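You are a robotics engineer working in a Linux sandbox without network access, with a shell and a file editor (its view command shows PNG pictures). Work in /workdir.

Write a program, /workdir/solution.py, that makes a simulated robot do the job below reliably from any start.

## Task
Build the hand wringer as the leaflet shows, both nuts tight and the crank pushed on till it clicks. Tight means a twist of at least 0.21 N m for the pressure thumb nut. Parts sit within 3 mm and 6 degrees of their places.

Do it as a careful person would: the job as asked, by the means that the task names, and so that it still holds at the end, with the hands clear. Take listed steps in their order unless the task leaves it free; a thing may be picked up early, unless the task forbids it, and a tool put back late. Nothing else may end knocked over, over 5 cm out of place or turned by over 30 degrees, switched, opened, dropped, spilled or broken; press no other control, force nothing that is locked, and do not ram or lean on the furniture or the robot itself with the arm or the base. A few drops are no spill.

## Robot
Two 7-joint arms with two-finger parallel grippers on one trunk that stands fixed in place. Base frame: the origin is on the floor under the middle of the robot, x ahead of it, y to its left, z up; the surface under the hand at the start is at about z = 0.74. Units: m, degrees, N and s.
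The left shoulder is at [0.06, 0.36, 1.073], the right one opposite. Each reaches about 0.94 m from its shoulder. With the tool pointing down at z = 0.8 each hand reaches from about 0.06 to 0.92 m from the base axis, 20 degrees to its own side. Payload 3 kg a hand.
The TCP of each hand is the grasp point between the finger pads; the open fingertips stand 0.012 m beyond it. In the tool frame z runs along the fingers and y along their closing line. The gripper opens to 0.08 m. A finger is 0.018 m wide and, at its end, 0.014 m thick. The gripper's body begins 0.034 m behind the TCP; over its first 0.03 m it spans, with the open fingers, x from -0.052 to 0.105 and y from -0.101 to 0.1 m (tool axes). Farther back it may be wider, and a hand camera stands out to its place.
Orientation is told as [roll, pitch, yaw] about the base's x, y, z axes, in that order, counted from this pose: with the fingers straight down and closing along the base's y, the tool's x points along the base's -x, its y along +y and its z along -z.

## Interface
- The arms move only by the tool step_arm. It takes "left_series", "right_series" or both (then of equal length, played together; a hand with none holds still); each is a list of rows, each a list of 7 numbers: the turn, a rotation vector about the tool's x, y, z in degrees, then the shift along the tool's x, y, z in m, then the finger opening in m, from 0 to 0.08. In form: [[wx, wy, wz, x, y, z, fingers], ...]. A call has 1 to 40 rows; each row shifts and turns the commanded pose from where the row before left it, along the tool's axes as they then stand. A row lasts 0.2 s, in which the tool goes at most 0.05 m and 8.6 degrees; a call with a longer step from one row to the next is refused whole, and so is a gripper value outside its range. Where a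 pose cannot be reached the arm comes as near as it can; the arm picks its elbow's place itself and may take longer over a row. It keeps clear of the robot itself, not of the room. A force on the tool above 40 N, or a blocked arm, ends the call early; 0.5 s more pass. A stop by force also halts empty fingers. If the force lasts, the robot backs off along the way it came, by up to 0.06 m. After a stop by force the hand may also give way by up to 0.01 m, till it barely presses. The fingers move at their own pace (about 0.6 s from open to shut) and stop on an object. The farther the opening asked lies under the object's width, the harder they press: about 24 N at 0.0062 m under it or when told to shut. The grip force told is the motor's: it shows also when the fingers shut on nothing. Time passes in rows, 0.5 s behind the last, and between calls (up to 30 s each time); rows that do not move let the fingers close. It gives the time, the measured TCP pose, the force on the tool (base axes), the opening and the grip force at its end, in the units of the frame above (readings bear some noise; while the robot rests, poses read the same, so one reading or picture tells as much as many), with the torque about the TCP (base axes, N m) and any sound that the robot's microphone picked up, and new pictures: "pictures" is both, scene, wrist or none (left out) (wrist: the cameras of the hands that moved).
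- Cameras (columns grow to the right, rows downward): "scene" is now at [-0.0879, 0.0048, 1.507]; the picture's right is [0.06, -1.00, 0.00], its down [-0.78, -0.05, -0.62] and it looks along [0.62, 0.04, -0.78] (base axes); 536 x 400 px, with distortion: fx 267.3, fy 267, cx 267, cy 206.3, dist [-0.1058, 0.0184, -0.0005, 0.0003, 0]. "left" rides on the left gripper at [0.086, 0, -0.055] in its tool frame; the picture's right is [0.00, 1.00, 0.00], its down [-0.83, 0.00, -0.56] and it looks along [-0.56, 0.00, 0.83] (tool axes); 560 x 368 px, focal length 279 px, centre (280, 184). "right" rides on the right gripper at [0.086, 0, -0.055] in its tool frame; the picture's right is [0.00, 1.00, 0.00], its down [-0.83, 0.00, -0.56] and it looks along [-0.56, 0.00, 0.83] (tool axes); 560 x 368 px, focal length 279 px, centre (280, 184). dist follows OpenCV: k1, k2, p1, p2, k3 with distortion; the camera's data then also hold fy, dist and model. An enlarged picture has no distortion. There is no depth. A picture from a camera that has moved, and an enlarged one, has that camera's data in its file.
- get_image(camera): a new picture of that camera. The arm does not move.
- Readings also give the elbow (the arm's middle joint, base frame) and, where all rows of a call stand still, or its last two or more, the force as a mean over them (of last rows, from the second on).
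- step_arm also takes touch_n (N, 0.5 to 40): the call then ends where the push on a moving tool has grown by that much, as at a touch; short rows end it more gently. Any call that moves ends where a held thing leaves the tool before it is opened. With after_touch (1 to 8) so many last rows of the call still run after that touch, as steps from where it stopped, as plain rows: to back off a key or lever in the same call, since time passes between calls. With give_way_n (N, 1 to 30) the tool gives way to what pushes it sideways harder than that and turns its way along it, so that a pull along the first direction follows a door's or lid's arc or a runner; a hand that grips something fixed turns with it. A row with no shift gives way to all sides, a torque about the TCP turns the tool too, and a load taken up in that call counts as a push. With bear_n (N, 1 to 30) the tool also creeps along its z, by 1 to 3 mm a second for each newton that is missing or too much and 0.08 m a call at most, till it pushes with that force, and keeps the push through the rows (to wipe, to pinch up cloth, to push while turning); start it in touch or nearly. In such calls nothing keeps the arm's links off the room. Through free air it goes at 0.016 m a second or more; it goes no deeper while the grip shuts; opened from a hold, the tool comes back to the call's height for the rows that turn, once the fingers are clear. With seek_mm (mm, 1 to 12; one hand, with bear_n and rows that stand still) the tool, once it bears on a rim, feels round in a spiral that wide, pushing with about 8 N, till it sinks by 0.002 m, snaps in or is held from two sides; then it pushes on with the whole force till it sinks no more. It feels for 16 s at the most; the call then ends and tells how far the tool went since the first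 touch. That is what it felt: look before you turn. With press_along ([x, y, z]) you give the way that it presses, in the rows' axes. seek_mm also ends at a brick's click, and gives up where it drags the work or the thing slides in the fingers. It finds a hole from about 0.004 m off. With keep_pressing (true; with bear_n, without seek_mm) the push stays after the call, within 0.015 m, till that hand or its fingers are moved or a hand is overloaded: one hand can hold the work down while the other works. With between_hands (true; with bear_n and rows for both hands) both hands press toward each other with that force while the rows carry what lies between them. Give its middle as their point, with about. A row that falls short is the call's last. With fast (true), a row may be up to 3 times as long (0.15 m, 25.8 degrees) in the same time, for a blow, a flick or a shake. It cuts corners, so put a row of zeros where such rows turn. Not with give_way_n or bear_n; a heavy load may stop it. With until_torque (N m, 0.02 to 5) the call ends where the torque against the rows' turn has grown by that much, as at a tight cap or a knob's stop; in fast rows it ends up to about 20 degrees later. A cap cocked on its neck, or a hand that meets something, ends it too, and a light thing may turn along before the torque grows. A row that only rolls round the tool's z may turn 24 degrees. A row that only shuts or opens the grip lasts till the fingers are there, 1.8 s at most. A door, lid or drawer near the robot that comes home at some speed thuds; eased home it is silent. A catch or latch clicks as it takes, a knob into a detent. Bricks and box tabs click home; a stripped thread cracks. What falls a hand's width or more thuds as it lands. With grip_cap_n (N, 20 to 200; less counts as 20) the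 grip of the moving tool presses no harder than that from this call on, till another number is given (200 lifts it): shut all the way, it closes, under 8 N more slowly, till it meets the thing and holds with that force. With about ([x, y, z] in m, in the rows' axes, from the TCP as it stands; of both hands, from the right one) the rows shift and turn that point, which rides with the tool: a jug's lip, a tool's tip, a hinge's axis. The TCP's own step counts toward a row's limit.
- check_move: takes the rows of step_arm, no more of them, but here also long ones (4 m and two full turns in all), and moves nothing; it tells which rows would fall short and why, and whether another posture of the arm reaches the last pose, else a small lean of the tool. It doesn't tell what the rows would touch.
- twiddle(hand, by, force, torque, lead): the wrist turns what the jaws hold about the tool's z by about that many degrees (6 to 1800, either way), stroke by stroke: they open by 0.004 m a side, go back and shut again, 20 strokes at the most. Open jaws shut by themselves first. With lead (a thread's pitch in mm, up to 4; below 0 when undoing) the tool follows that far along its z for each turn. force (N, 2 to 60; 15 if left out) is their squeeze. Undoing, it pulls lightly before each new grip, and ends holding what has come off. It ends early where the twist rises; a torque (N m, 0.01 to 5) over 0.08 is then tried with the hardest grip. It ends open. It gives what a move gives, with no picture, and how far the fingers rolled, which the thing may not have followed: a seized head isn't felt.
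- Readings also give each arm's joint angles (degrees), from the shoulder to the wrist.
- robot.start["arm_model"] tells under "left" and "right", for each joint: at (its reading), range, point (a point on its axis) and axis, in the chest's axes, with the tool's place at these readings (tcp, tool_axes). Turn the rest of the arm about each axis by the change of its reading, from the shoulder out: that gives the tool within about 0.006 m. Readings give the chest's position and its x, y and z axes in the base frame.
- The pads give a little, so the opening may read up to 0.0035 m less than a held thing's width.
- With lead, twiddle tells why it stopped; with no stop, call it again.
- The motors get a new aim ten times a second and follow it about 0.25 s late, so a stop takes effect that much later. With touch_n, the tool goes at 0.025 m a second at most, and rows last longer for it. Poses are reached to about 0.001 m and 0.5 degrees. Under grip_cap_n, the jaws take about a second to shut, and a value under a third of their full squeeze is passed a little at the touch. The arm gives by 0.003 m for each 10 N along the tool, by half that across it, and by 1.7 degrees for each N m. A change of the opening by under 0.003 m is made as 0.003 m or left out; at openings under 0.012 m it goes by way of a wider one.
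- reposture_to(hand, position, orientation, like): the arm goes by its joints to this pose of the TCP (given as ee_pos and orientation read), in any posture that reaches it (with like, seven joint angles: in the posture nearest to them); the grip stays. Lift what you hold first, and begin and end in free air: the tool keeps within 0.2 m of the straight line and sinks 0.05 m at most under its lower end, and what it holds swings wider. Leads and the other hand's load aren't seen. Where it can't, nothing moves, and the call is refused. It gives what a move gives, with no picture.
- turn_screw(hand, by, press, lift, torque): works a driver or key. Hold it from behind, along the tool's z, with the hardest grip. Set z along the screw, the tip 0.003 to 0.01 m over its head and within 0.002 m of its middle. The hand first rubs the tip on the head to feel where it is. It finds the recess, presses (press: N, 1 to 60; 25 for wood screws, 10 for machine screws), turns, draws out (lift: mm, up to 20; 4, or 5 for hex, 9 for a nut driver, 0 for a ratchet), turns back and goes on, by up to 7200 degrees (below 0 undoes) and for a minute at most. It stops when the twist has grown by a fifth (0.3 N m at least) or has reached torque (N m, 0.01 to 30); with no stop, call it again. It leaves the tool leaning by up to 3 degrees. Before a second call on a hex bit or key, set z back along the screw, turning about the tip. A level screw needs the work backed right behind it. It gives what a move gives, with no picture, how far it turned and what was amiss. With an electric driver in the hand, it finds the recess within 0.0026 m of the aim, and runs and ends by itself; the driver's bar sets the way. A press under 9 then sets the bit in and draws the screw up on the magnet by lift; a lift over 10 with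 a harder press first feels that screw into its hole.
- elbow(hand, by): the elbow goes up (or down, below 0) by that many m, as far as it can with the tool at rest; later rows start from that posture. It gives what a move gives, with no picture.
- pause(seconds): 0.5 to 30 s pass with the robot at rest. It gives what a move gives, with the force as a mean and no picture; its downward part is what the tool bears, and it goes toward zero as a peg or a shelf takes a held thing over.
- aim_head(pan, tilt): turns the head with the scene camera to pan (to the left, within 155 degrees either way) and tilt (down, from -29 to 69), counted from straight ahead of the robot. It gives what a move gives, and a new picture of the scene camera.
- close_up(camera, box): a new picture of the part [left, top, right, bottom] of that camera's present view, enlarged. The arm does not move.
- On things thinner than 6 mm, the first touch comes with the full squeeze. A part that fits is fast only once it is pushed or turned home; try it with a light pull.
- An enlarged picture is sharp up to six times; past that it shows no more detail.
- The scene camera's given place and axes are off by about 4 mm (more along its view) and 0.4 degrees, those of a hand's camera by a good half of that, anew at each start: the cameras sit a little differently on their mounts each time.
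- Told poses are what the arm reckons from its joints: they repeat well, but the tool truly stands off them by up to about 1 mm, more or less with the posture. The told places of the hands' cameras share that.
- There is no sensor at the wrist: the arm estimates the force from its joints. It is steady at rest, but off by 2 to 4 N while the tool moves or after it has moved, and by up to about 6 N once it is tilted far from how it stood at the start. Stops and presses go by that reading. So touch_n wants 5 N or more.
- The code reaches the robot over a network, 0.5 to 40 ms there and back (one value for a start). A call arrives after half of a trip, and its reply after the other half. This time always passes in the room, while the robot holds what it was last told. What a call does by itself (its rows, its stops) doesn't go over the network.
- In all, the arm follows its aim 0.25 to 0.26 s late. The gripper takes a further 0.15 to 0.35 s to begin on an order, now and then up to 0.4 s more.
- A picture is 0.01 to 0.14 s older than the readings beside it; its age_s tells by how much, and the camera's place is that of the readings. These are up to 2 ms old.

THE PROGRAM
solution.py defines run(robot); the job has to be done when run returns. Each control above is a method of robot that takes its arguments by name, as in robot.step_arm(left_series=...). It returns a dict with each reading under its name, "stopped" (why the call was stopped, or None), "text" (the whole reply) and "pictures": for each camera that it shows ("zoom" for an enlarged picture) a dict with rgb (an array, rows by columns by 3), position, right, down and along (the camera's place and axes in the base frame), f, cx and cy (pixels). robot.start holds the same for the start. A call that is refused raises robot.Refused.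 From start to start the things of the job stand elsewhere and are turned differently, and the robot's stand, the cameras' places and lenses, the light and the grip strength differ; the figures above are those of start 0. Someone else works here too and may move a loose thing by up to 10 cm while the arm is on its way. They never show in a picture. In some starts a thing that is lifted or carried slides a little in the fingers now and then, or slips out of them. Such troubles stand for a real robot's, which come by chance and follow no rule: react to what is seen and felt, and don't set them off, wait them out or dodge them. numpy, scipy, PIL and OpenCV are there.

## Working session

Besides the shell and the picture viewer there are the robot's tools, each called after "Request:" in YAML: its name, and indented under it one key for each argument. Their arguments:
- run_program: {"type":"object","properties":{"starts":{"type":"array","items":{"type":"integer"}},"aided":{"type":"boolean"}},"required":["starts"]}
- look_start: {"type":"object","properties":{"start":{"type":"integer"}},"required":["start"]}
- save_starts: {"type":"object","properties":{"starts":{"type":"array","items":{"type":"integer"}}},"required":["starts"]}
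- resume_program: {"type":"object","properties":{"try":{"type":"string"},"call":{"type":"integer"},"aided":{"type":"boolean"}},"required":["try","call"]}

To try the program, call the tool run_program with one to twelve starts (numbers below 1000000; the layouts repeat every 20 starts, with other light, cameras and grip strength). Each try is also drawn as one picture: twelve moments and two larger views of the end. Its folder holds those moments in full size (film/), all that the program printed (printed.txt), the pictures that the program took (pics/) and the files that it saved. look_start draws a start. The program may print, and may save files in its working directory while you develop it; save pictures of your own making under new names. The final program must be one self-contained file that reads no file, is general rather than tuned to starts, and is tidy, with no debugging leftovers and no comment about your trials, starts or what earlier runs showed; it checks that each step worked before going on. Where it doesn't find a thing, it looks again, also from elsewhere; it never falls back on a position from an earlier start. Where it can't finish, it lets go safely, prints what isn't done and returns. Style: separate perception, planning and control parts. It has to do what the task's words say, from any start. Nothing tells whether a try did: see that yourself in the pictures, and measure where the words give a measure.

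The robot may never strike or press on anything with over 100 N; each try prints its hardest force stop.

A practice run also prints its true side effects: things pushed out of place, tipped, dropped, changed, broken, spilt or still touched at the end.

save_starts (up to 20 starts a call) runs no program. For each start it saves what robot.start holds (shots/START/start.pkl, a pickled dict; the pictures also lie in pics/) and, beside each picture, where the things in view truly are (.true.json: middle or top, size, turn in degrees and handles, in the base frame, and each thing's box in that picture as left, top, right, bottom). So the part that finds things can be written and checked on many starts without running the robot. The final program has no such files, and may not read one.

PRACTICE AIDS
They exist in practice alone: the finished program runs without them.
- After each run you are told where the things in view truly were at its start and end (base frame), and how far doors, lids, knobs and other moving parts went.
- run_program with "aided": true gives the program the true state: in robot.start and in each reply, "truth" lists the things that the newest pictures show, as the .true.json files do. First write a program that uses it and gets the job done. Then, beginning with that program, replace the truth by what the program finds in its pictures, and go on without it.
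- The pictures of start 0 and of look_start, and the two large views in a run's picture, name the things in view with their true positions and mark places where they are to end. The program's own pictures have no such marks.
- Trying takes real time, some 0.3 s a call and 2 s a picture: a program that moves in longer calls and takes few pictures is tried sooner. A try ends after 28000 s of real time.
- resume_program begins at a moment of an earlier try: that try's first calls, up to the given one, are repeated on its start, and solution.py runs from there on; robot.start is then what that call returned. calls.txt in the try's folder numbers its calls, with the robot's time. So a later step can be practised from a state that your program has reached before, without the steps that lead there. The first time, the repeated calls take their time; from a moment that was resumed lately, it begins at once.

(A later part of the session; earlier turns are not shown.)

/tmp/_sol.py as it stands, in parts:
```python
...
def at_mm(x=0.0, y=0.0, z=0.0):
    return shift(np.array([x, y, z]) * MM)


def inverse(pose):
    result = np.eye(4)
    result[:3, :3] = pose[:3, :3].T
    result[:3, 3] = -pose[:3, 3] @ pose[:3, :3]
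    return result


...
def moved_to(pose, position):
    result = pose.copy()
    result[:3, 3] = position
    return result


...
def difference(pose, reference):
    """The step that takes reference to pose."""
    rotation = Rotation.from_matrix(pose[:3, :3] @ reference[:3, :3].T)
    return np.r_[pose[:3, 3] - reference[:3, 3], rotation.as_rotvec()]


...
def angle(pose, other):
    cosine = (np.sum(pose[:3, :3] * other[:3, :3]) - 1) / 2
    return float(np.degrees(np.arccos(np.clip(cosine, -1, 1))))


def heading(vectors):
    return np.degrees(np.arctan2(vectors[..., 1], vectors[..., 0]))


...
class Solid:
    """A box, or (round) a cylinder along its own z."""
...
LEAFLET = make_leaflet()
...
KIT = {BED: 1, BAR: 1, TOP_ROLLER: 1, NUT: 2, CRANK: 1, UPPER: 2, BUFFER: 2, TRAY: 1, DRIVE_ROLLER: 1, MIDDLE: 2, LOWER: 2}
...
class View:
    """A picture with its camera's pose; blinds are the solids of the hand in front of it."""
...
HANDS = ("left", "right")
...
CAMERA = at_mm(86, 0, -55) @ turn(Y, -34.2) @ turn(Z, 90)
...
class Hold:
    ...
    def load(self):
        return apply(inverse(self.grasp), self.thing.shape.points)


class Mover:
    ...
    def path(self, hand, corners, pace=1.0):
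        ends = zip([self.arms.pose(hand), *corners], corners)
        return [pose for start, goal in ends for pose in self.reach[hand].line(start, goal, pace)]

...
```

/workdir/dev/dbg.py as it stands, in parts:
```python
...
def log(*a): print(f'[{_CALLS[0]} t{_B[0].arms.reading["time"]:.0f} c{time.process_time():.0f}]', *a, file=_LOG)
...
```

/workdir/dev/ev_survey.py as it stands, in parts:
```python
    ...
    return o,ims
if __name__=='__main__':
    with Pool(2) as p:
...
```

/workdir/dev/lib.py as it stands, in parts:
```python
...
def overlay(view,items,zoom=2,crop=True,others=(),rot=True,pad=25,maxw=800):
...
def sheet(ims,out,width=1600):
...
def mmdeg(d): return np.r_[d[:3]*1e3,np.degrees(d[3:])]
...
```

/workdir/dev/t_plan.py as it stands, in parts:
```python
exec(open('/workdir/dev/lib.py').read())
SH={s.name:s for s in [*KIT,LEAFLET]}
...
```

```bash
cd /workdir; awk '/WAY rubbu/{c++} c==1' runs/013_start40/log.txt | cut -c1-200 | head -40; echo; tail -12 runs/013_start43/log.txt | cut -c1-250; cat runs/013_start43/printed.txt | tail; ls runs/013_start43 | head -50
```

```text
[361 t421 c41] WAY rubbu end 1.0 direct right pick [ 0.45 -0.31  0.76] yaw 0 lean 0 open 0.038 w 0.018 cost 0.3 end [ 0.52 -0.01  0.87] yaw 13 lean 0 open 0.038 cost 0.5
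[364 t424 c41]   k105 confirm rubbu s=0.90 n=183 [-0.04  0.02 -0.2   0.01 -0.11  0.01]
[366 t427 c41]   creep free [ 0.3   0.24 -0.06 -0.02  0.06  0.27] F [-1.2 -1.7 -0.8] w 0.0378
[370 t430 c41]   k106 measure_hold rubbu s=0.86 n=142 [-2.12  0.75  1.06  0.   -1.87 -0.39]
[373 t435 c42]   k107 measure_hold rubbu s=0.85 n=141 [-0.27 -0.14  0.38 -0.11  0.03 -0.19]
[373 t435 c42]   k108 find_bed bedbe s=0.86 n=264 [ 0.42  0.48 -0.42  0.05 -0.01  0.12]
[376 t437 c42]   k109 measure_hold rubbu s=0.85 n=142 [-0.24 -0.04 -0.29 -0.08  0.04 -0.04]
[376 t437 c42]   k110 find_bed bedbe s=0.78 n=233 [-0.32 -0.36 -0.31  0.04 -0.06 -0.01]
[378 t441 c42]   creep TOUCH [-0.3   0.66 19.56 -0.   -0.02 -0.33] F [-0.4 -2.7  1.4] w 0.017
[381 t443 c42]   k111 measure_hold rubbu s=0.84 n=141 [ 0.38 -0.02 -0.27 -0.1  -0.35  0.02]
[381 t443 c42]   k112 find_bed bedbe s=0.79 n=232 [-0.26  0.04 -0.18  0.02 -0.04 -0.04]
[384 t444 c42]   k113 measure_hold rubbu s=0.85 n=140 [ 0.02 -0.24  0.2   0.01 -0.04  0.02]
[384 t444 c43]   k114 find_bed bedbe s=0.76 n=233 [-0.11 -0.17 -0.24  0.01 -0.01 -0.  ]
[386 t448 c43]   creep TOUCH [ 0.23 -0.24 19.82 -0.32  0.07  0.18] F [ 0.3 -0.5  1.1] w 0.017
[389 t450 c43]   k115 measure_hold rubbu s=0.85 n=141 [-0.12  0.11 -0.29  0.04  0.01  0.  ]
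[389 t450 c43]   k116 find_bed bedbe s=0.77 n=232 [ 0.19  0.08 -0.18  0.01 -0.02 -0.01]
[392 t452 c43]   k117 measure_hold rubbu s=0.85 n=140 [ 0.15  0.15  0.37 -0.02 -0.03  0.07]
[392 t452 c43]   k118 find_bed bedbe s=0.74 n=227 [-0.16  0.11 -0.14  0.   -0.   -0.  ]
[394 t455 c43]   creep TOUCH [ 0.61  0.2  19.63  0.18  0.06  0.19] F [0.5 0.  1.9] w 0.017
[397 t457 c43]   k119 measure_hold rubbu s=0.84 n=141 [ 0.04 -0.29 -0.26 -0.01  0.01  0.04]
[397 t457 c44]   k120 find_bed bedbe s=0.75 n=236 [ 0.21 -0.1  -0.28  0.01 -0.05 -0.04]
[400 t459 c44]   k121 measure_hold rubbu s=0.85 n=141 [-0.19  0.02  0.21  0.   -0.08  0.04]
[400 t459 c44]   k122 find_bed bedbe s=0.78 n=223 [-1.15 -0.1  -0.43  0.04 -0.05  0.79]
[402 t463 c44]   creep TOUCH [ 0.1   0.57 20.01 -0.2   0.27  0.27] F [-0.7 -0.3 -0.6] w 0.017
[403 t464 c44] TROUBLE in advance : the rubber buffer does not go into its place
[403 t464 c44] recover rubbu
[407 t472 c44]   creep TOUCH [ 0.47 -0.41 -0.35  0.05 -0.   -0.09] F [-0.4  1.4  0.8] w 0.017
[414 t483 c46]   k123 recognise rubbu -> rubbu q=1.20 [391.34 268.73 754.92] d [-0.04 -0.65 -0.08 -0.08  0.12  0.32] flat

[35 t25 c4]   k004 hand_eye bedbe s=0.80 n=723 [ 2.47 -2.59 -4.59  0.4  -0.23 -0.14]
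[35 t25 c4]   k005 hand_eye bedbe s=0.84 n=676 [ 0.91 -4.65 -4.41  0.01 -0.21 -0.18]
[35 t25 c5]   k006 hand_eye bedbe s=0.85 n=640 [ 0.03  0.16 -4.74  0.38  0.26  0.08]
[35 t25 c5] mount left [-0.71  0.16 -4.77 -0.08 -0.2  -0.4 ] bed [546.33  95.64 739.9 ] 99.54
[40 t33 c5]   k007 find_bed bedbe s=0.83 n=708 [-3.46  1.42  0.59 -0.02  0.19  0.06]
[44 t37 c5]   k008 find_bed bedbe s=0.88 n=677 [ 1.8  -4.9   1.04 -0.12 -0.06 -0.12]
[48 t43 c5]   k009 find_bed bedbe s=0.86 n=648 [ 3.42  7.43 -0.06  0.21  0.07 -0.01]
[48 t43 c5]   k010 hand_eye bedbe s=0.84 n=709 [-5.3  -2.53  0.64 -0.05  0.29  0.14]
[48 t43 c5]   k011 hand_eye bedbe s=0.88 n=677 [-3.39 -7.49  1.14 -0.2  -0.08  0.03]
[48 t43 c6]   k012 hand_eye bedbe s=0.86 n=648 [-0.1   0.11  0.14  0.32  0.09  0.05]
[48 t43 c6] mount right [-3.31 -0.86  0.7  -0.2  -0.13 -0.21] bed [547.    95.49 740.03] 99.68
[48 t43 c12] k013 stock topbl:1.23 topbl:1.22 rubbu:1.21 dritr:1.19 topba:1.19 thunu:1.18 midbl:1.18 lowbl:1.15 crero:1.05 cracr:1.03 redro:1.03 lowbl:1.02 midbl:1.01 thunu:0.97 missing ['rubbu']
calls.txt
film
film.png
k001_find_bed_bedbe.pkl
k002_find_bed_bedbe.pkl
k003_find_bed_bedbe.pkl
k004_hand_eye_bedbe.pkl
k005_hand_eye_bedbe.pkl
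k006_hand_eye_bedbe.pkl
k007_find_bed_bedbe.pkl
k008_find_bed_bedbe.pkl
k009_find_bed_bedbe.pkl
k010_hand_eye_bedbe.pkl
k011_hand_eye_bedbe.pkl
k012_hand_eye_bedbe.pkl
k013_survey.pkl
log.txt
pics
printed.txt
solution.py
```

```bash
cd /workdir; tail -5 runs/013_start43/calls.txt | cut -c1-200
```

```text
64 56.8 s close_up
65 56.9 s close_up
66 57.6 s step_arm
67 57.6 s close_up
68 57.6 s close_up
```

```bash
cd /workdir; cat > dev/kshow.py <<'EOF'
# kshow.py run_dir k1 k2 ... -> /tmp/k.png ; overlays of the kept fits
exec(open('/workdir/dev/lib.py').read())
SH={s.name:s for s in list(KIT)+[LEAFLET]}
def kload(run,k):
    f=glob.glob(f'/workdir/runs/{run}/k{int(k):03d}_*')[0]; d=pickle.load(open(f,'rb'))
    d['views']=[View(cv2.imdecode(p['png'],1),p['lens'],p['camera'],[Solid(*b) for b in p['blinds']],p['tint']) for p in d['views']]
    if 'shape' in d: d['shape']=SH[d['shape']]
    d['others']=[Solid(*o) for o in d.get('others',[])]; d['name']=os.path.basename(f)[:-4]
    return d
if __name__=='__main__':
    ims=[]
    for a in sys.argv[2:]:
        k=a.rstrip('wpn'); d=kload(sys.argv[1],k); v=d['views'][-1 if 'w' in a else 0]
        im=overlay(v,[] if 'n' in a else [(d['shape'],d['prior' if 'p' in a else 'pose'])],zoom=1.4,crop=False,others=d['others'])
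        cv2.putText(im,d['name']+a[len(k):],(5,18),0,0.6,(0,0,255),2); ims.append(im)
    sheet(ims,'/tmp/k.png')
EOF
python dev/kshow.py 013_start40 105 109 110 109n
```

```text
(no output)
```

View /tmp/k.png

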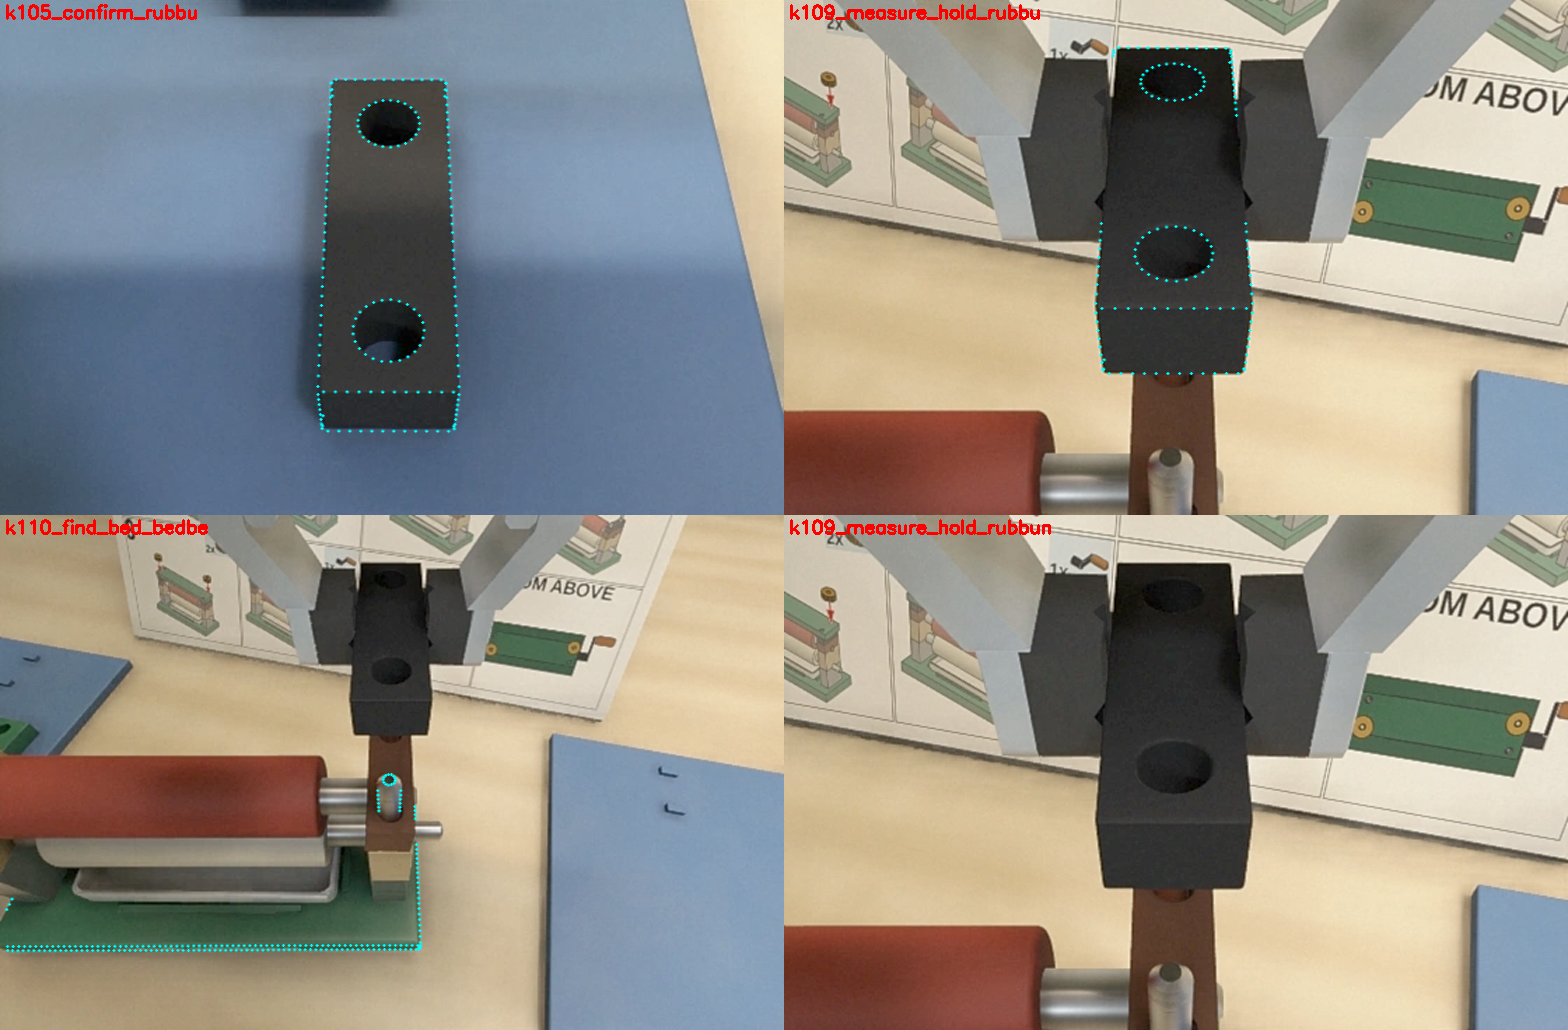

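```bash
cd /workdir; cat > /tmp/st.py <<'EOF'
import glob,re,sys,numpy as np,collections
np.set_printoptions(precision=2,suppress=True,linewidth=200)
D=collections.defaultdict(list);C=collections.defaultdict(list);K=collections.defaultdict(list)
for f in sorted(glob.glob(f'/workdir/runs/{sys.argv[1]}/log.txt')):
    first=False
    for l in open(f):
        m=re.search(r'(confirm|measure_hold) (\w+) s=([\d.]+) n=\d+ \[(.*)\]',l)
        if not m: continue
        v=np.array(m[4].split(),float)
        if m[1]=='confirm': first=True; C[m[2]].append(v)
        elif first and float(m[3])>.45: D[m[2]].append(v); first=False; K[m[2]].append(f[-10:-8])
for k in D:
    a=np.array(D[k]); print(k,len(a),'hold med',np.median(a,0),'sd',a.std(0)); print('     x:',a[:,0]); print('     z:',a[:,2]); print('     y:',a[:,1]); a=np.array(C[k]); print('     confirm sd',a.std(0))
EOF
python /tmp/st.py '013_*'
```

```text
lowbl 41 hold med [-0.29 -0.45  0.16  0.04 -0.61 -0.09] sd [0.72 0.82 0.71 0.43 1.68 0.2 ]
     x: [-0.15 -0.    0.24  1.14  1.91 -0.47  1.05  0.46 -0.64 -0.26 -1.13 -1.77 -0.46 -1.39 -0.55 -0.67 -0.78 -0.28 -0.37 -1.13 -0.18 -1.42 -0.67  0.81  0.83 -0.43 -0.26  0.44 -0.42 -0.28 -0.73 -0.29  0.24
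 -0.19 -0.69  0.4   0.1  -0.09 -0.88 -0.47 -0.73]
     z: [-0.33  0.19 -0.52 -1.   -1.01 -0.44 -0.19 -0.98  0.23 -0.42  1.01  1.03  0.62  0.79  0.91  0.15  1.3   0.56  0.32  0.61  0.95  1.15 -0.29 -1.15 -0.35 -0.56 -0.72 -0.49  0.61  0.16  0.71 -0.77  1.13
  0.82 -0.89  0.26 -0.25 -0.32  0.68 -0.04  1.07]
     y: [ 1.59  0.08  1.42  1.35  0.99 -0.67 -0.51  1.59 -0.75  1.07  0.5  -0.47 -0.37 -0.26 -0.21  0.2   0.12  0.35 -0.45 -0.25 -0.41 -0.3  -0.39 -1.21 -1.22 -1.27 -0.33  0.74 -0.57 -0.81 -0.8  -0.76 -0.97
 -1.04 -0.56 -0.82 -0.68 -1.   -1.26 -1.04 -1.37]
     confirm sd [0.28 0.54 0.43 0.27 0.33 0.18]
dritr 3 hold med [ 0.28  0.61  3.39 -0.08  0.17 -0.11] sd [0.16 0.47 1.57 0.02 0.15 0.22]
     x: [0.11 0.28 0.5 ]
     z: [3.39 0.37 3.94]
     y: [0.04 1.2  0.61]
     confirm sd [0.37 0.17 0.04 0.06 0.03 0.01]
crero 4 hold med [-0.33 -0.55  0.31 -0.01  0.01  0.01] sd [0.13 0.81 0.74 0.02 0.2  0.09]
     x: [-0.36 -0.55 -0.3  -0.18]
     z: [-0.37  0.78  1.48 -0.16]
     y: [-1.28 -0.16  0.83 -0.95]
     confirm sd [0.22 0.29 0.23 0.07 0.   0.05]
midbl 13 hold med [ 0.26 -1.06  0.12 -0.27  0.41  0.  ] sd [0.93 0.88 0.72 0.26 0.37 0.26]
     x: [-2.8   0.06  0.36 -0.13  1.07  0.33  0.09  1.15  0.17 -0.28  0.27  0.81  0.26]
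     z: [ 1.88  0.51  0.45  0.23  0.39 -0.47 -0.49 -0.7  -0.26 -0.94  0.78  0.12 -0.22]
     y: [ 1.53  0.66 -0.96 -1.23 -1.11 -1.19 -1.   -1.39 -1.36 -1.27 -1.06 -0.26  0.29]
     confirm sd [0.59 0.26 0.11 0.05 0.12 0.06]
redro 4 hold med [-0.21  0.64  1.76 -0.01  0.78  0.05] sd [0.62 0.14 3.17 0.06 0.76 0.25]
     x: [ 0.13  0.79 -0.8  -0.55]
     z: [-0.71 -2.29  4.23  5.17]
     y: [0.71 0.7  0.58 0.37]
     confirm sd [0.22 0.45 0.57 0.2  0.06 0.03]
topbl 7 hold med [ 0.15 -0.19  0.04  0.06  0.3   0.02] sd [1.61 1.02 0.76 0.2  0.56 0.26]
     x: [-4.22  0.15  0.31  0.4  -0.1  -1.52  0.61]
     z: [ 1.89 -0.23  0.04  0.68 -0.62  0.62  0.04]
     y: [ 1.38  0.64 -0.91 -1.36 -0.96  1.15 -0.19]
     confirm sd [0.17 0.34 0.24 0.05 0.13 0.05]
rubbu 34 hold med [-2.08  0.29  1.17 -0.01 -1.55  0.21] sd [0.53 0.7  0.51 0.09 0.49 0.25]
     x: [-2.12 -2.22 -1.91 -2.28 -3.19 -3.33 -1.9  -2.11 -1.66 -1.34 -2.21 -2.86 -1.24 -1.31 -0.85 -2.08 -1.93 -2.04 -2.36 -1.89 -2.23 -2.16 -1.89 -1.69 -2.86 -2.16 -1.79 -1.86 -2.07 -3.14 -2.38 -1.94 -2.07
 -2.55]
     z: [1.06 1.75 1.59 0.87 0.88 0.95 1.14 0.74 1.76 1.46 0.94 1.09 1.86 0.35 0.55 1.19 1.25 1.06 2.11 0.52 0.58 1.42 2.16 1.2  0.44 1.07 1.59 1.06 1.37 1.37 2.06 0.09 1.66 1.38]
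     y: [ 0.75 -1.42 -1.69 -0.51 -0.53 -0.73  0.43  0.49  0.56  0.41  0.59  0.34  0.34  0.67  0.23  0.35  0.62  0.57 -0.48  1.12 -0.52 -0.34 -0.12 -0.47 -0.09 -0.62 -0.39  0.84 -0.19 -0.37 -0.49  1.22  1.07
  0.98]
     confirm sd [0.21 0.5  0.61 0.23 0.18 0.04]
```

```bash
cd /workdir; grep -A4 "WAY midbl end 1.0" runs/013_start41/log.txt | cut -c1-150| head -12; grep -A4 "WAY topbl end 1.0" runs/013_start41/log.txt | cut -c1-150| head -12;  grep -E "measure_hold (topbl|midbl).*\[ ?-[1-4]\." runs/013_*/log.txt | cut -c1-150 | head
```

```text
[251 t298 c32] WAY midbl end 1.0 direct right pick [ 0.55 -0.1   0.79] yaw 0 lean 0 open 0.038 w 0.018 cost 0.3 end [0.62 0.1  0.83] yaw 164 lean 0 op
[254 t301 c32]   k071 confirm midbl s=0.88 n=228 [-0.21 -0.33  0.2  -0.11 -0.14 -0.01]
[256 t304 c32]   creep free [ 0.04 -0.21  0.61 -0.15 -0.16  0.44] F [-0.4 -2.3  1.3] w 0.0384
[260 t307 c32]   k072 measure_hold midbl s=0.85 n=197 [-0.13 -1.23  0.23 -0.51  0.41 -0.33]
[263 t314 c32]   k073 measure_hold midbl s=0.35 n=196 [ 6.46  0.53 -7.24 -0.13 15.3   0.14]
--
[274 t330 c32] WAY midbl end 1.0 direct right pick [ 0.55 -0.1   0.79] yaw 0 lean 0 open 0.038 w 0.018 cost 0.3 end [0.62 0.1  0.83] yaw 164 lean 0 op
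[277 t332 c32]   k075 confirm midbl s=0.89 n=228 [-0.42 -0.01  0.26 -0.12 -0.24 -0.06]
[279 t336 c32]   creep free [ 0.64  0.64  0.63 -0.04 -0.07 -0.32] F [ 0.7 -2.3  0.4] w 0.0382
[283 t339 c33]   k076 measure_hold midbl s=0.86 n=194 [ 1.07 -1.11  0.39 -0.58  0.44 -0.31]
[286 t346 c33]   k077 measure_hold midbl s=0.37 n=195 [ 6.69  0.52 -7.91 -0.08 14.58  0.08]
--
[504 t641 c46] WAY topbl end 1.0 direct right pick [ 0.55 -0.16  0.77] yaw 0 lean 0 open 0.038 w 0.018 cost 0.3 end [0.62 0.1  0.85] yaw 164 lean 0 op
[507 t644 c46]   k126 confirm topbl s=0.93 n=191 [ 0.42 -0.01 -0.42 -0.08 -0.31  0.02]
[509 t647 c46]   creep free [ 0.15  0.07  1.03 -0.42 -0.03  0.41] F [ 0.3 -1.4  0.6] w 0.0378
[513 t650 c46]   k127 measure_hold topbl s=0.90 n=164 [ 0.4  -1.36  0.68 -0.24  0.49  0.4 ]
[516 t658 c46]   k128 measure_hold topbl s=0.45 n=155 [-8.65  0.86  7.85  0.26 -4.75  0.27]
--
[527 t674 c48] WAY topbl end 1.0 direct right pick [ 0.55 -0.16  0.77] yaw 1 lean 0 open 0.038 w 0.018 cost 0.3 end [0.62 0.1  0.85] yaw 164 lean 0 op
[530 t677 c48]   k130 confirm topbl s=0.94 n=191 [ 0.06  0.16 -0.4  -0.04 -0.33 -0.03]
[532 t680 c48]   creep free [ 0.55  0.16 -0.6   0.15 -0.03 -0.07] F [-0.1 -1.8 -0.2] w 0.0378
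[536 t684 c48]   k131 measure_hold topbl s=0.90 n=168 [-0.1  -0.96 -0.62  0.11  0.3  -0.15]
[539 t691 c48]   k132 measure_hold topbl s=0.52 n=155 [-4.61  1.49  3.11  0.3  -2.88 -0.12]
runs/013_start40/log.txt:[188 t218 c26]   k052 measure_hold midbl s=0.64 n=195 [-2.8   1.53  1.88 -0.29 -0.88 -0.15]
runs/013_start40/log.txt:[310 t357 c35]   k088 measure_hold topbl s=0.72 n=167 [-4.22  1.38  1.89  0.26 -1.06 -0.24]
runs/013_start41/log.txt:[539 t691 c48]   k132 measure_hold topbl s=0.52 n=155 [-4.61  1.49  3.11  0.3  -2.88 -0.12]
runs/013_start44/log.txt:[335 t422 c74]   k083 measure_hold topbl s=0.85 n=166 [-1.52  1.15  0.62  0.23 -0.02  0.02]
```

```bash
cd /workdir; python dev/kshow.py 013_start41 72 73p 128p 128n; cp /tmp/k.png /tmp/k1.png; python dev/kshow.py 013_start40 52 88
```

```text
(no output)
```

View /tmp/k1.png

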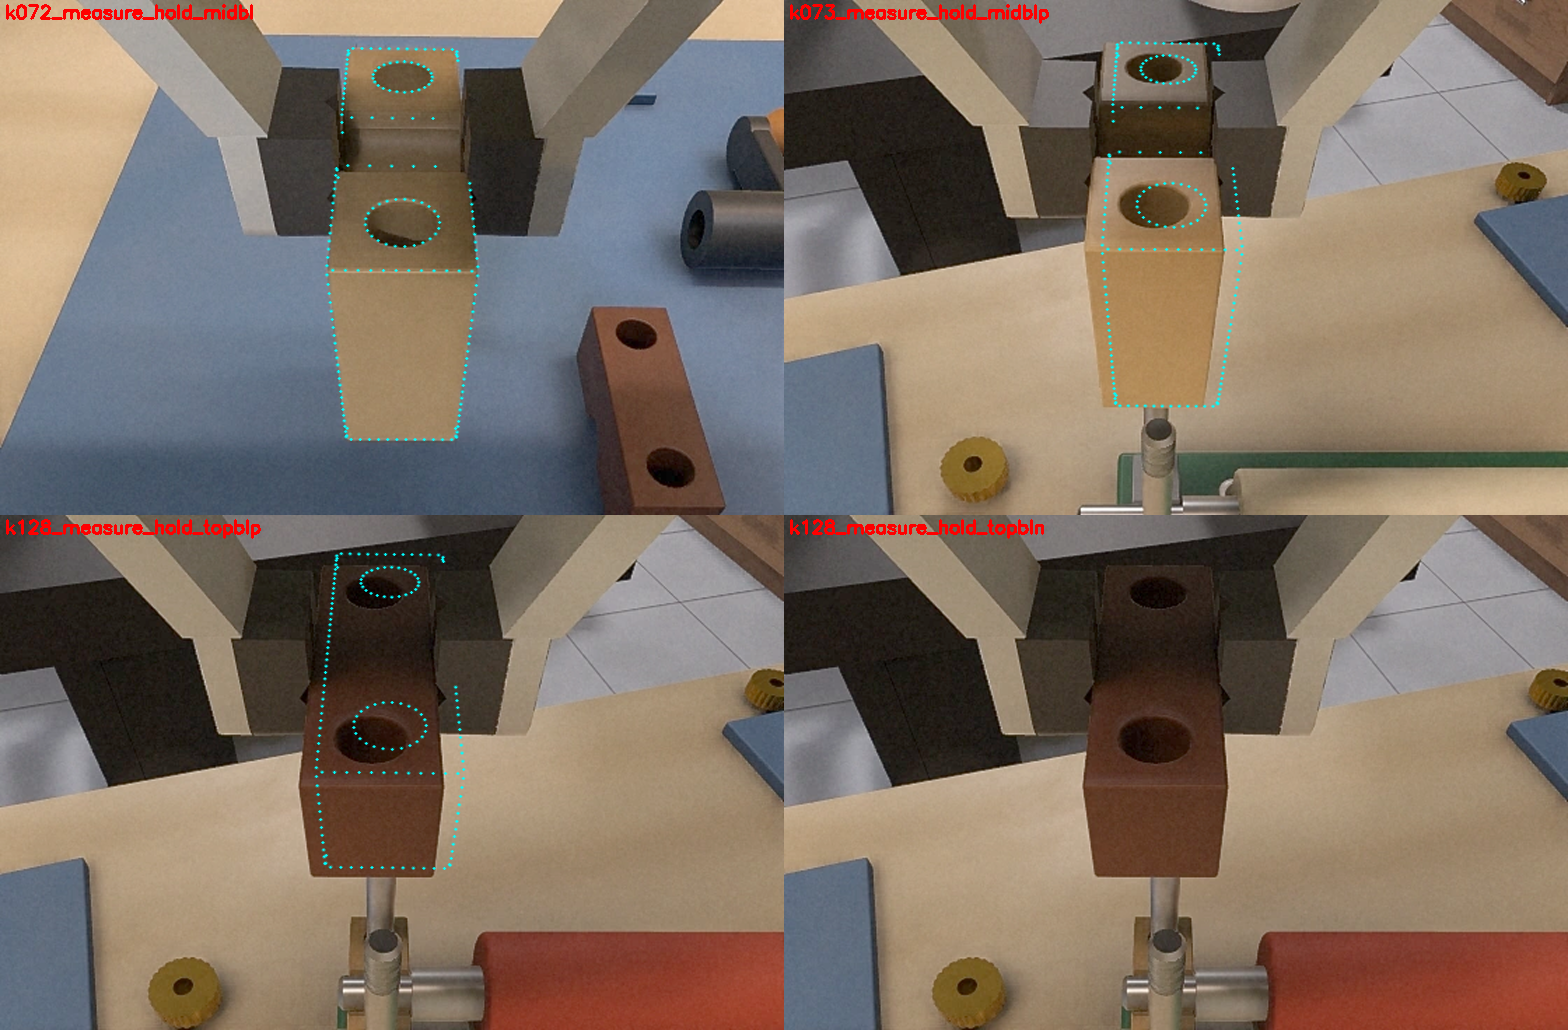

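View /tmp/k.png

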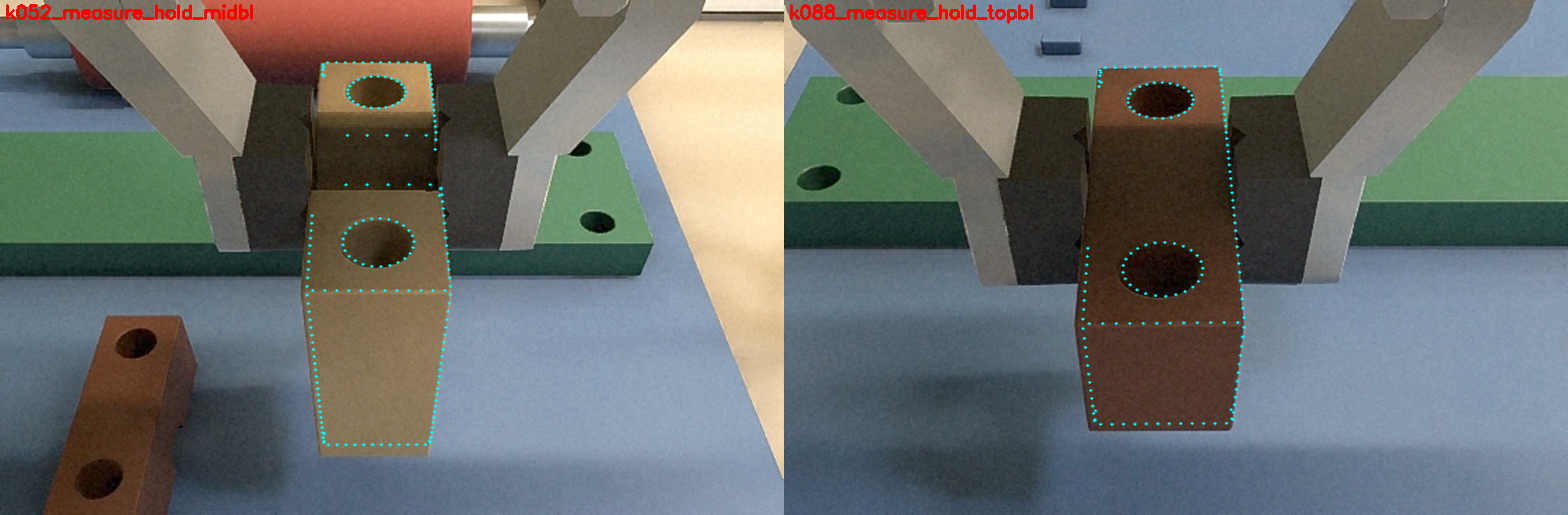

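```bash
cd /workdir; cat > /tmp/ct.py <<'EOF'
exec(open('/workdir/dev/lib.py').read())
for run in sys.argv[1:]:
  print(run)
  for f in sorted(glob.glob(f'/workdir/runs/{run}/k*.pkl'))[13:135]:
    if not any(w in f for w in ('confirm','find_bed')): continue
    d=pickle.load(open(f,'rb'))
    out=[]
    for p in d['views'][:1]:
        a,b=p['blinds'][0][0],p['blinds'][3][0]
        tool=moved_to(a,(a[:3,3]+b[:3,3])/2)@at_mm(z=-3)
        c=inverse(tool)@p['camera']; e=difference(c,CAMERA)
        out.append(f"{tool[:3,3]} yaw {heading(-tool[:3,0]):.0f} in tool {mmdeg(e)} base {tool[:3,:3]@e[:3]*1e3} tint {p['tint'][0]:.3f}")
    if int(os.path.basename(f)[1:4])%2: print(os.path.basename(f)[:13],*out)
EOF
python /tmp/ct.py 013_start41 | head -40
```

```text
013_start41
k015_confirm_ [0.47 0.11 0.84] yaw -91 in tool [-3.18  1.4   1.8   0.19 -0.26  0.07] base [ 1.34 -3.21 -1.79] tint 0.221
k025_find_bed [0.64 0.3  0.87] yaw -20 in tool [-3.32 -0.81  1.76  0.23 -0.27  0.07] base [ 3.09 -2.   -1.11] tint 0.221
k031_find_bed [0.62 0.1  0.95] yaw -16 in tool [-3.05 -0.97  1.62  0.29 -0.3   0.05] base [ 2.65 -1.76 -1.65] tint 0.221
k033_find_bed [0.61 0.1  0.95] yaw -16 in tool [-2.93 -0.5   1.51  0.24 -0.31  0.1 ] base [ 2.59 -1.26 -1.68] tint 0.221
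k035_find_bed [0.62 0.1  0.95] yaw -16 in tool [-3.27 -0.72  1.42  0.28 -0.24  0.06] base [ 2.93 -1.58 -1.45] tint 0.221
k037_find_bed [0.62 0.1  0.95] yaw -16 in tool [-3.34 -0.6   1.62  0.29 -0.25  0.06] base [ 3.03 -1.48 -1.65] tint 0.221
k041_confirm_ [ 0.64 -0.09  0.83] yaw -90 in tool [-2.76  1.24  1.55  0.18 -0.3   0.03] base [ 1.24 -2.26 -2.21] tint 0.221
k047_find_bed [0.64 0.23 0.86] yaw -80 in tool [-3.31  0.92  2.03  0.1  -0.26  0.13] base [ 1.53 -3.41 -1.38] tint 0.221
k053_confirm_ [0.51 0.17 0.82] yaw -71 in tool [-3.3   0.44  1.18  0.23 -0.22  0.03] base [ 1.37 -2.57 -1.99] tint 0.221
k059_find_bed [0.59 0.28 0.96] yaw -60 in tool [-3.17  0.33  2.26  0.19 -0.31  0.06] base [ 2.06 -2.91 -1.6 ] tint 0.221
k065_find_bed [0.67 0.29 0.95] yaw -16 in tool [-2.9  -0.83  1.86  0.2  -0.26  0.09] base [ 2.55 -1.65 -1.83] tint 0.221
k067_find_bed [0.67 0.29 0.95] yaw -16 in tool [-3.23 -0.58  1.89  0.24 -0.31  0.07] base [ 2.92 -1.5  -1.89] tint 0.221
k071_confirm_ [ 0.55 -0.1   0.85] yaw 0 in tool [-0.25 -2.53  1.78  0.31 -0.25 -0.06] base [ 0.26 -2.52 -1.78] tint 0.199
k075_confirm_ [ 0.55 -0.1   0.85] yaw 0 in tool [-0.25 -2.02  1.78  0.25 -0.24 -0.  ] base [ 0.26 -2.02 -1.78] tint 0.199
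k079_confirm_ [ 0.55 -0.1   0.84] yaw -0 in tool [-0.47 -2.42  2.08  0.32 -0.29 -0.04] base [ 0.46 -2.42 -2.08] tint 0.199
k083_confirm_ [ 0.55 -0.1   0.85] yaw -0 in tool [-0.16 -2.17  2.03  0.31 -0.3   0.01] base [ 0.16 -2.17 -2.03] tint 0.199
k087_confirm_ [ 0.55 -0.1   0.85] yaw -0 in tool [-0.26 -2.07  2.03  0.3  -0.24  0.03] base [ 0.26 -2.07 -2.03] tint 0.199
k091_confirm_ [ 0.55 -0.1   0.85] yaw -1 in tool [-0.26 -1.81  2.13  0.27 -0.3  -0.03] base [ 0.25 -1.82 -2.13] tint 0.199
k095_confirm_ [ 0.55 -0.1   0.85] yaw -1 in tool [-0.06 -2.23  2.33  0.33 -0.3  -0.08] base [ 0.05 -2.23 -2.33] tint 0.199
k099_confirm_ [ 0.56 -0.1   0.85] yaw -2 in tool [-2.82 -1.14  1.65  0.25 -0.3   0.06] base [ 2.79 -1.22 -1.64] tint 0.221
k105_find_bed [0.58 0.11 0.91] yaw -20 in tool [-3.61 -0.72  2.11  0.25 -0.27  0.07] base [ 3.46 -2.01 -1.41] tint 0.221
k111_find_bed [0.64 0.19 0.94] yaw -106 in tool [-2.86  1.45  1.45  0.19 -0.26  0.02] base [ 0.71 -2.76 -2.06] tint 0.221
k113_find_bed [0.64 0.19 0.87] yaw -106 in tool [-2.64  1.62  1.69  0.15 -0.19  0.09] base [ 0.97 -2.48 -2.31] tint 0.221
k117_confirm_ [0.55 0.52 0.83] yaw -1 in tool [-2.63 -1.18  1.59  0.28 -0.26  0.04] base [ 2.62 -1.2  -1.59] tint 0.221
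k123_find_bed [0.67 0.33 0.94] yaw -80 in tool [-3.41  0.97  1.92  0.12 -0.29  0.1 ] base [ 1.62 -3.48 -1.24] tint 0.221
k133_find_bed [0.62 0.1  0.94] yaw 164 in tool [-0.27  0.31  2.29  0.25 -0.17 -0.02] base [-0.36 -0.24 -2.29] tint 0.199
k135_find_bed [0.62 0.1  0.93] yaw 164 in tool [ 0.03  0.01  2.33  0.19 -0.14 -0.06] base [ 0.12 -0.04 -2.33] tint 0.199
```

```bash
cd /workdir; cat > /tmp/ct.py <<'EOF'
exec(open('/workdir/dev/lib.py').read())
for run in sys.argv[1:]:
  st=pickle.load(open(sorted(glob.glob(f'/workdir/runs/{run}/state*.pkl'))[0],'rb'))
  D={h:[] for h in HANDS}
  for f in sorted(glob.glob(f'/workdir/runs/{run}/k*.pkl'))[13:235]:
    if not any(w in f for w in ('confirm','find_bed','recog')): continue
    d=pickle.load(open(f,'rb'))
    for p in d['views'][-1:]:
        a,b=p['blinds'][0][0],p['blinds'][3][0]
        tool=moved_to(a,(a[:3,3]+b[:3,3])/2)@at_mm(z=-3)
        h=min(HANDS,key=lambda h:angle(p['camera']@inverse(st['mount'][h]),tool@CAMERA)+100*abs(p['tint'][0]-st['tint'][h][0]))
        D[h].append((tool,p['camera']@inverse(st['mount'][h])))
  for h in HANDS:
    if len(D[h])<4: continue
    A=np.vstack([np.c_[t[:3,:3],np.eye(3)] for t,c in D[h]]); y=np.concatenate([c[:3,3]-t[:3,3] for t,c in D[h]])
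    x=np.linalg.lstsq(A,y,rcond=None)[0]
    rot=np.array([np.degrees(difference(inverse(t)@c,CAMERA)[3:]) for t,c in D[h]])
    print(run,h,len(D[h]),'c',x[:3]*1e3,'b',x[3:]*1e3,'res',(A@x-y).reshape(-1,3).std(0)*1e3,'rot',rot.mean(0),rot.std(0))
EOF
python /tmp/ct.py 013_start4{0,1,2,4,5,7}; cat start0/pics/000_left.json | head -c 900; python - <<'EOF'
import pickle,glob
d=pickle.load(open('/workdir/shots/3/start.pkl','rb')); print(d.keys()); print(d['left_ee_pos'],d['left_orientation'],d['left_joint angles'],d['pictures']['left']['position'],d['pictures']['left']['along'])
EOF
```

```text
013_start40 left 25 c [ 85.71  -0.04 -54.54] b [0.35 1.69 0.32] res [0.12 0.14 0.18] rot [-0.05 -0.04 -0.09] [0.04 0.05 0.03]
013_start40 right 53 c [ 85.64   0.05 -54.64] b [1.04 0.73 0.56] res [0.14 0.14 0.14] rot [ 0.03 -0.08 -0.09] [0.06 0.04 0.03]
013_start41 left 72 c [ 85.57  -0.01 -54.52] b [ 1.   -1.28  0.37] res [0.19 0.15 0.16] rot [-0.01 -0.07 -0.09] [0.06 0.03 0.04]
013_start41 right 51 c [ 85.62  -0.02 -54.8 ] b [-0.15 -1.25  0.46] res [0.16 0.17 0.15] rot [ 0.03 -0.   -0.1 ] [0.04 0.08 0.03]
013_start42 left 5 c [ 86.11   0.8  -54.48] b [ 0.35 -1.25  0.4 ] res [0.09 0.04 0.16] rot [0.03 0.   0.06] [0.03 0.03 0.02]
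013_start42 right 14 c [ 85.36   0.21 -54.12] b [ 0.12 -1.33  0.82] res [0.19 0.17 0.16] rot [-0.02 -0.02  0.06] [0.03 0.02 0.02]
013_start44 left 39 c [ 85.6    0.01 -54.44] b [1.21 0.73 0.38] res [0.16 0.12 0.17] rot [ 0.01 -0.    0.  ] [0.04 0.04 0.03]
013_start44 right 56 c [ 85.65   0.03 -54.56] b [ 1.   -0.27  0.53] res [0.18 0.15 0.17] rot [-0.02  0.    0.  ] [0.03 0.03 0.03]
013_start45 left 73 c [ 85.61  -0.05 -54.57] b [-1.29 -0.48  0.22] res [0.16 0.16 0.15] rot [ 0.02 -0.04 -0.02] [0.04 0.03 0.03]
013_start47 left 11 c [ 85.73   0.12 -54.57] b [1.48 0.41 0.29] res [0.12 0.09 0.15] rot [-0.02 -0.02 -0.03] [0.03 0.03 0.03]
013_start47 right 65 c [ 85.66  -0.04 -54.63] b [ 0.98 -0.47  0.58] res [0.15 0.14 0.16] rot [-0.01 -0.02 -0.03] [0.04 0.03 0.03]
{"position": [0.4218, 0.2536, 1.0618], "right": [0.0005, 1.0, -0.0], "down": [0.8273, -0.0004, 0.5618], "along": [0.5618, -0.0003, -0.8273], "f": 279.1, "cx": 280.0, "cy": 184.0, "age_s": 0.029}dict_keys(['stopped', 'text', 'time', 'left_ee_pos', 'left_orientation', 'left_wrist_force', 'left_torque', 'left_width', 'left_finger_force', 'left_joint angles', 'left_elbow', 'right_ee_pos', 'right_orientation', 'right_wrist_force', 'right_torque', 'right_width', 'right_finger_force', 'right_joint angles', 'right_elbow', 'chest position', 'chest axes', 'head pan, tilt', 'pictures', 'arm_model'])
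[0.5719, 0.3646, 1.0751] [0.0, 0.0, 0.0] [-0.4, -6.2, 0.0, 125.1, 0.0, 61.0, -0.5] [0.4852 0.3641 1.1299] [ 5.622e-01 -3.000e-04 -8.270e-01]
```

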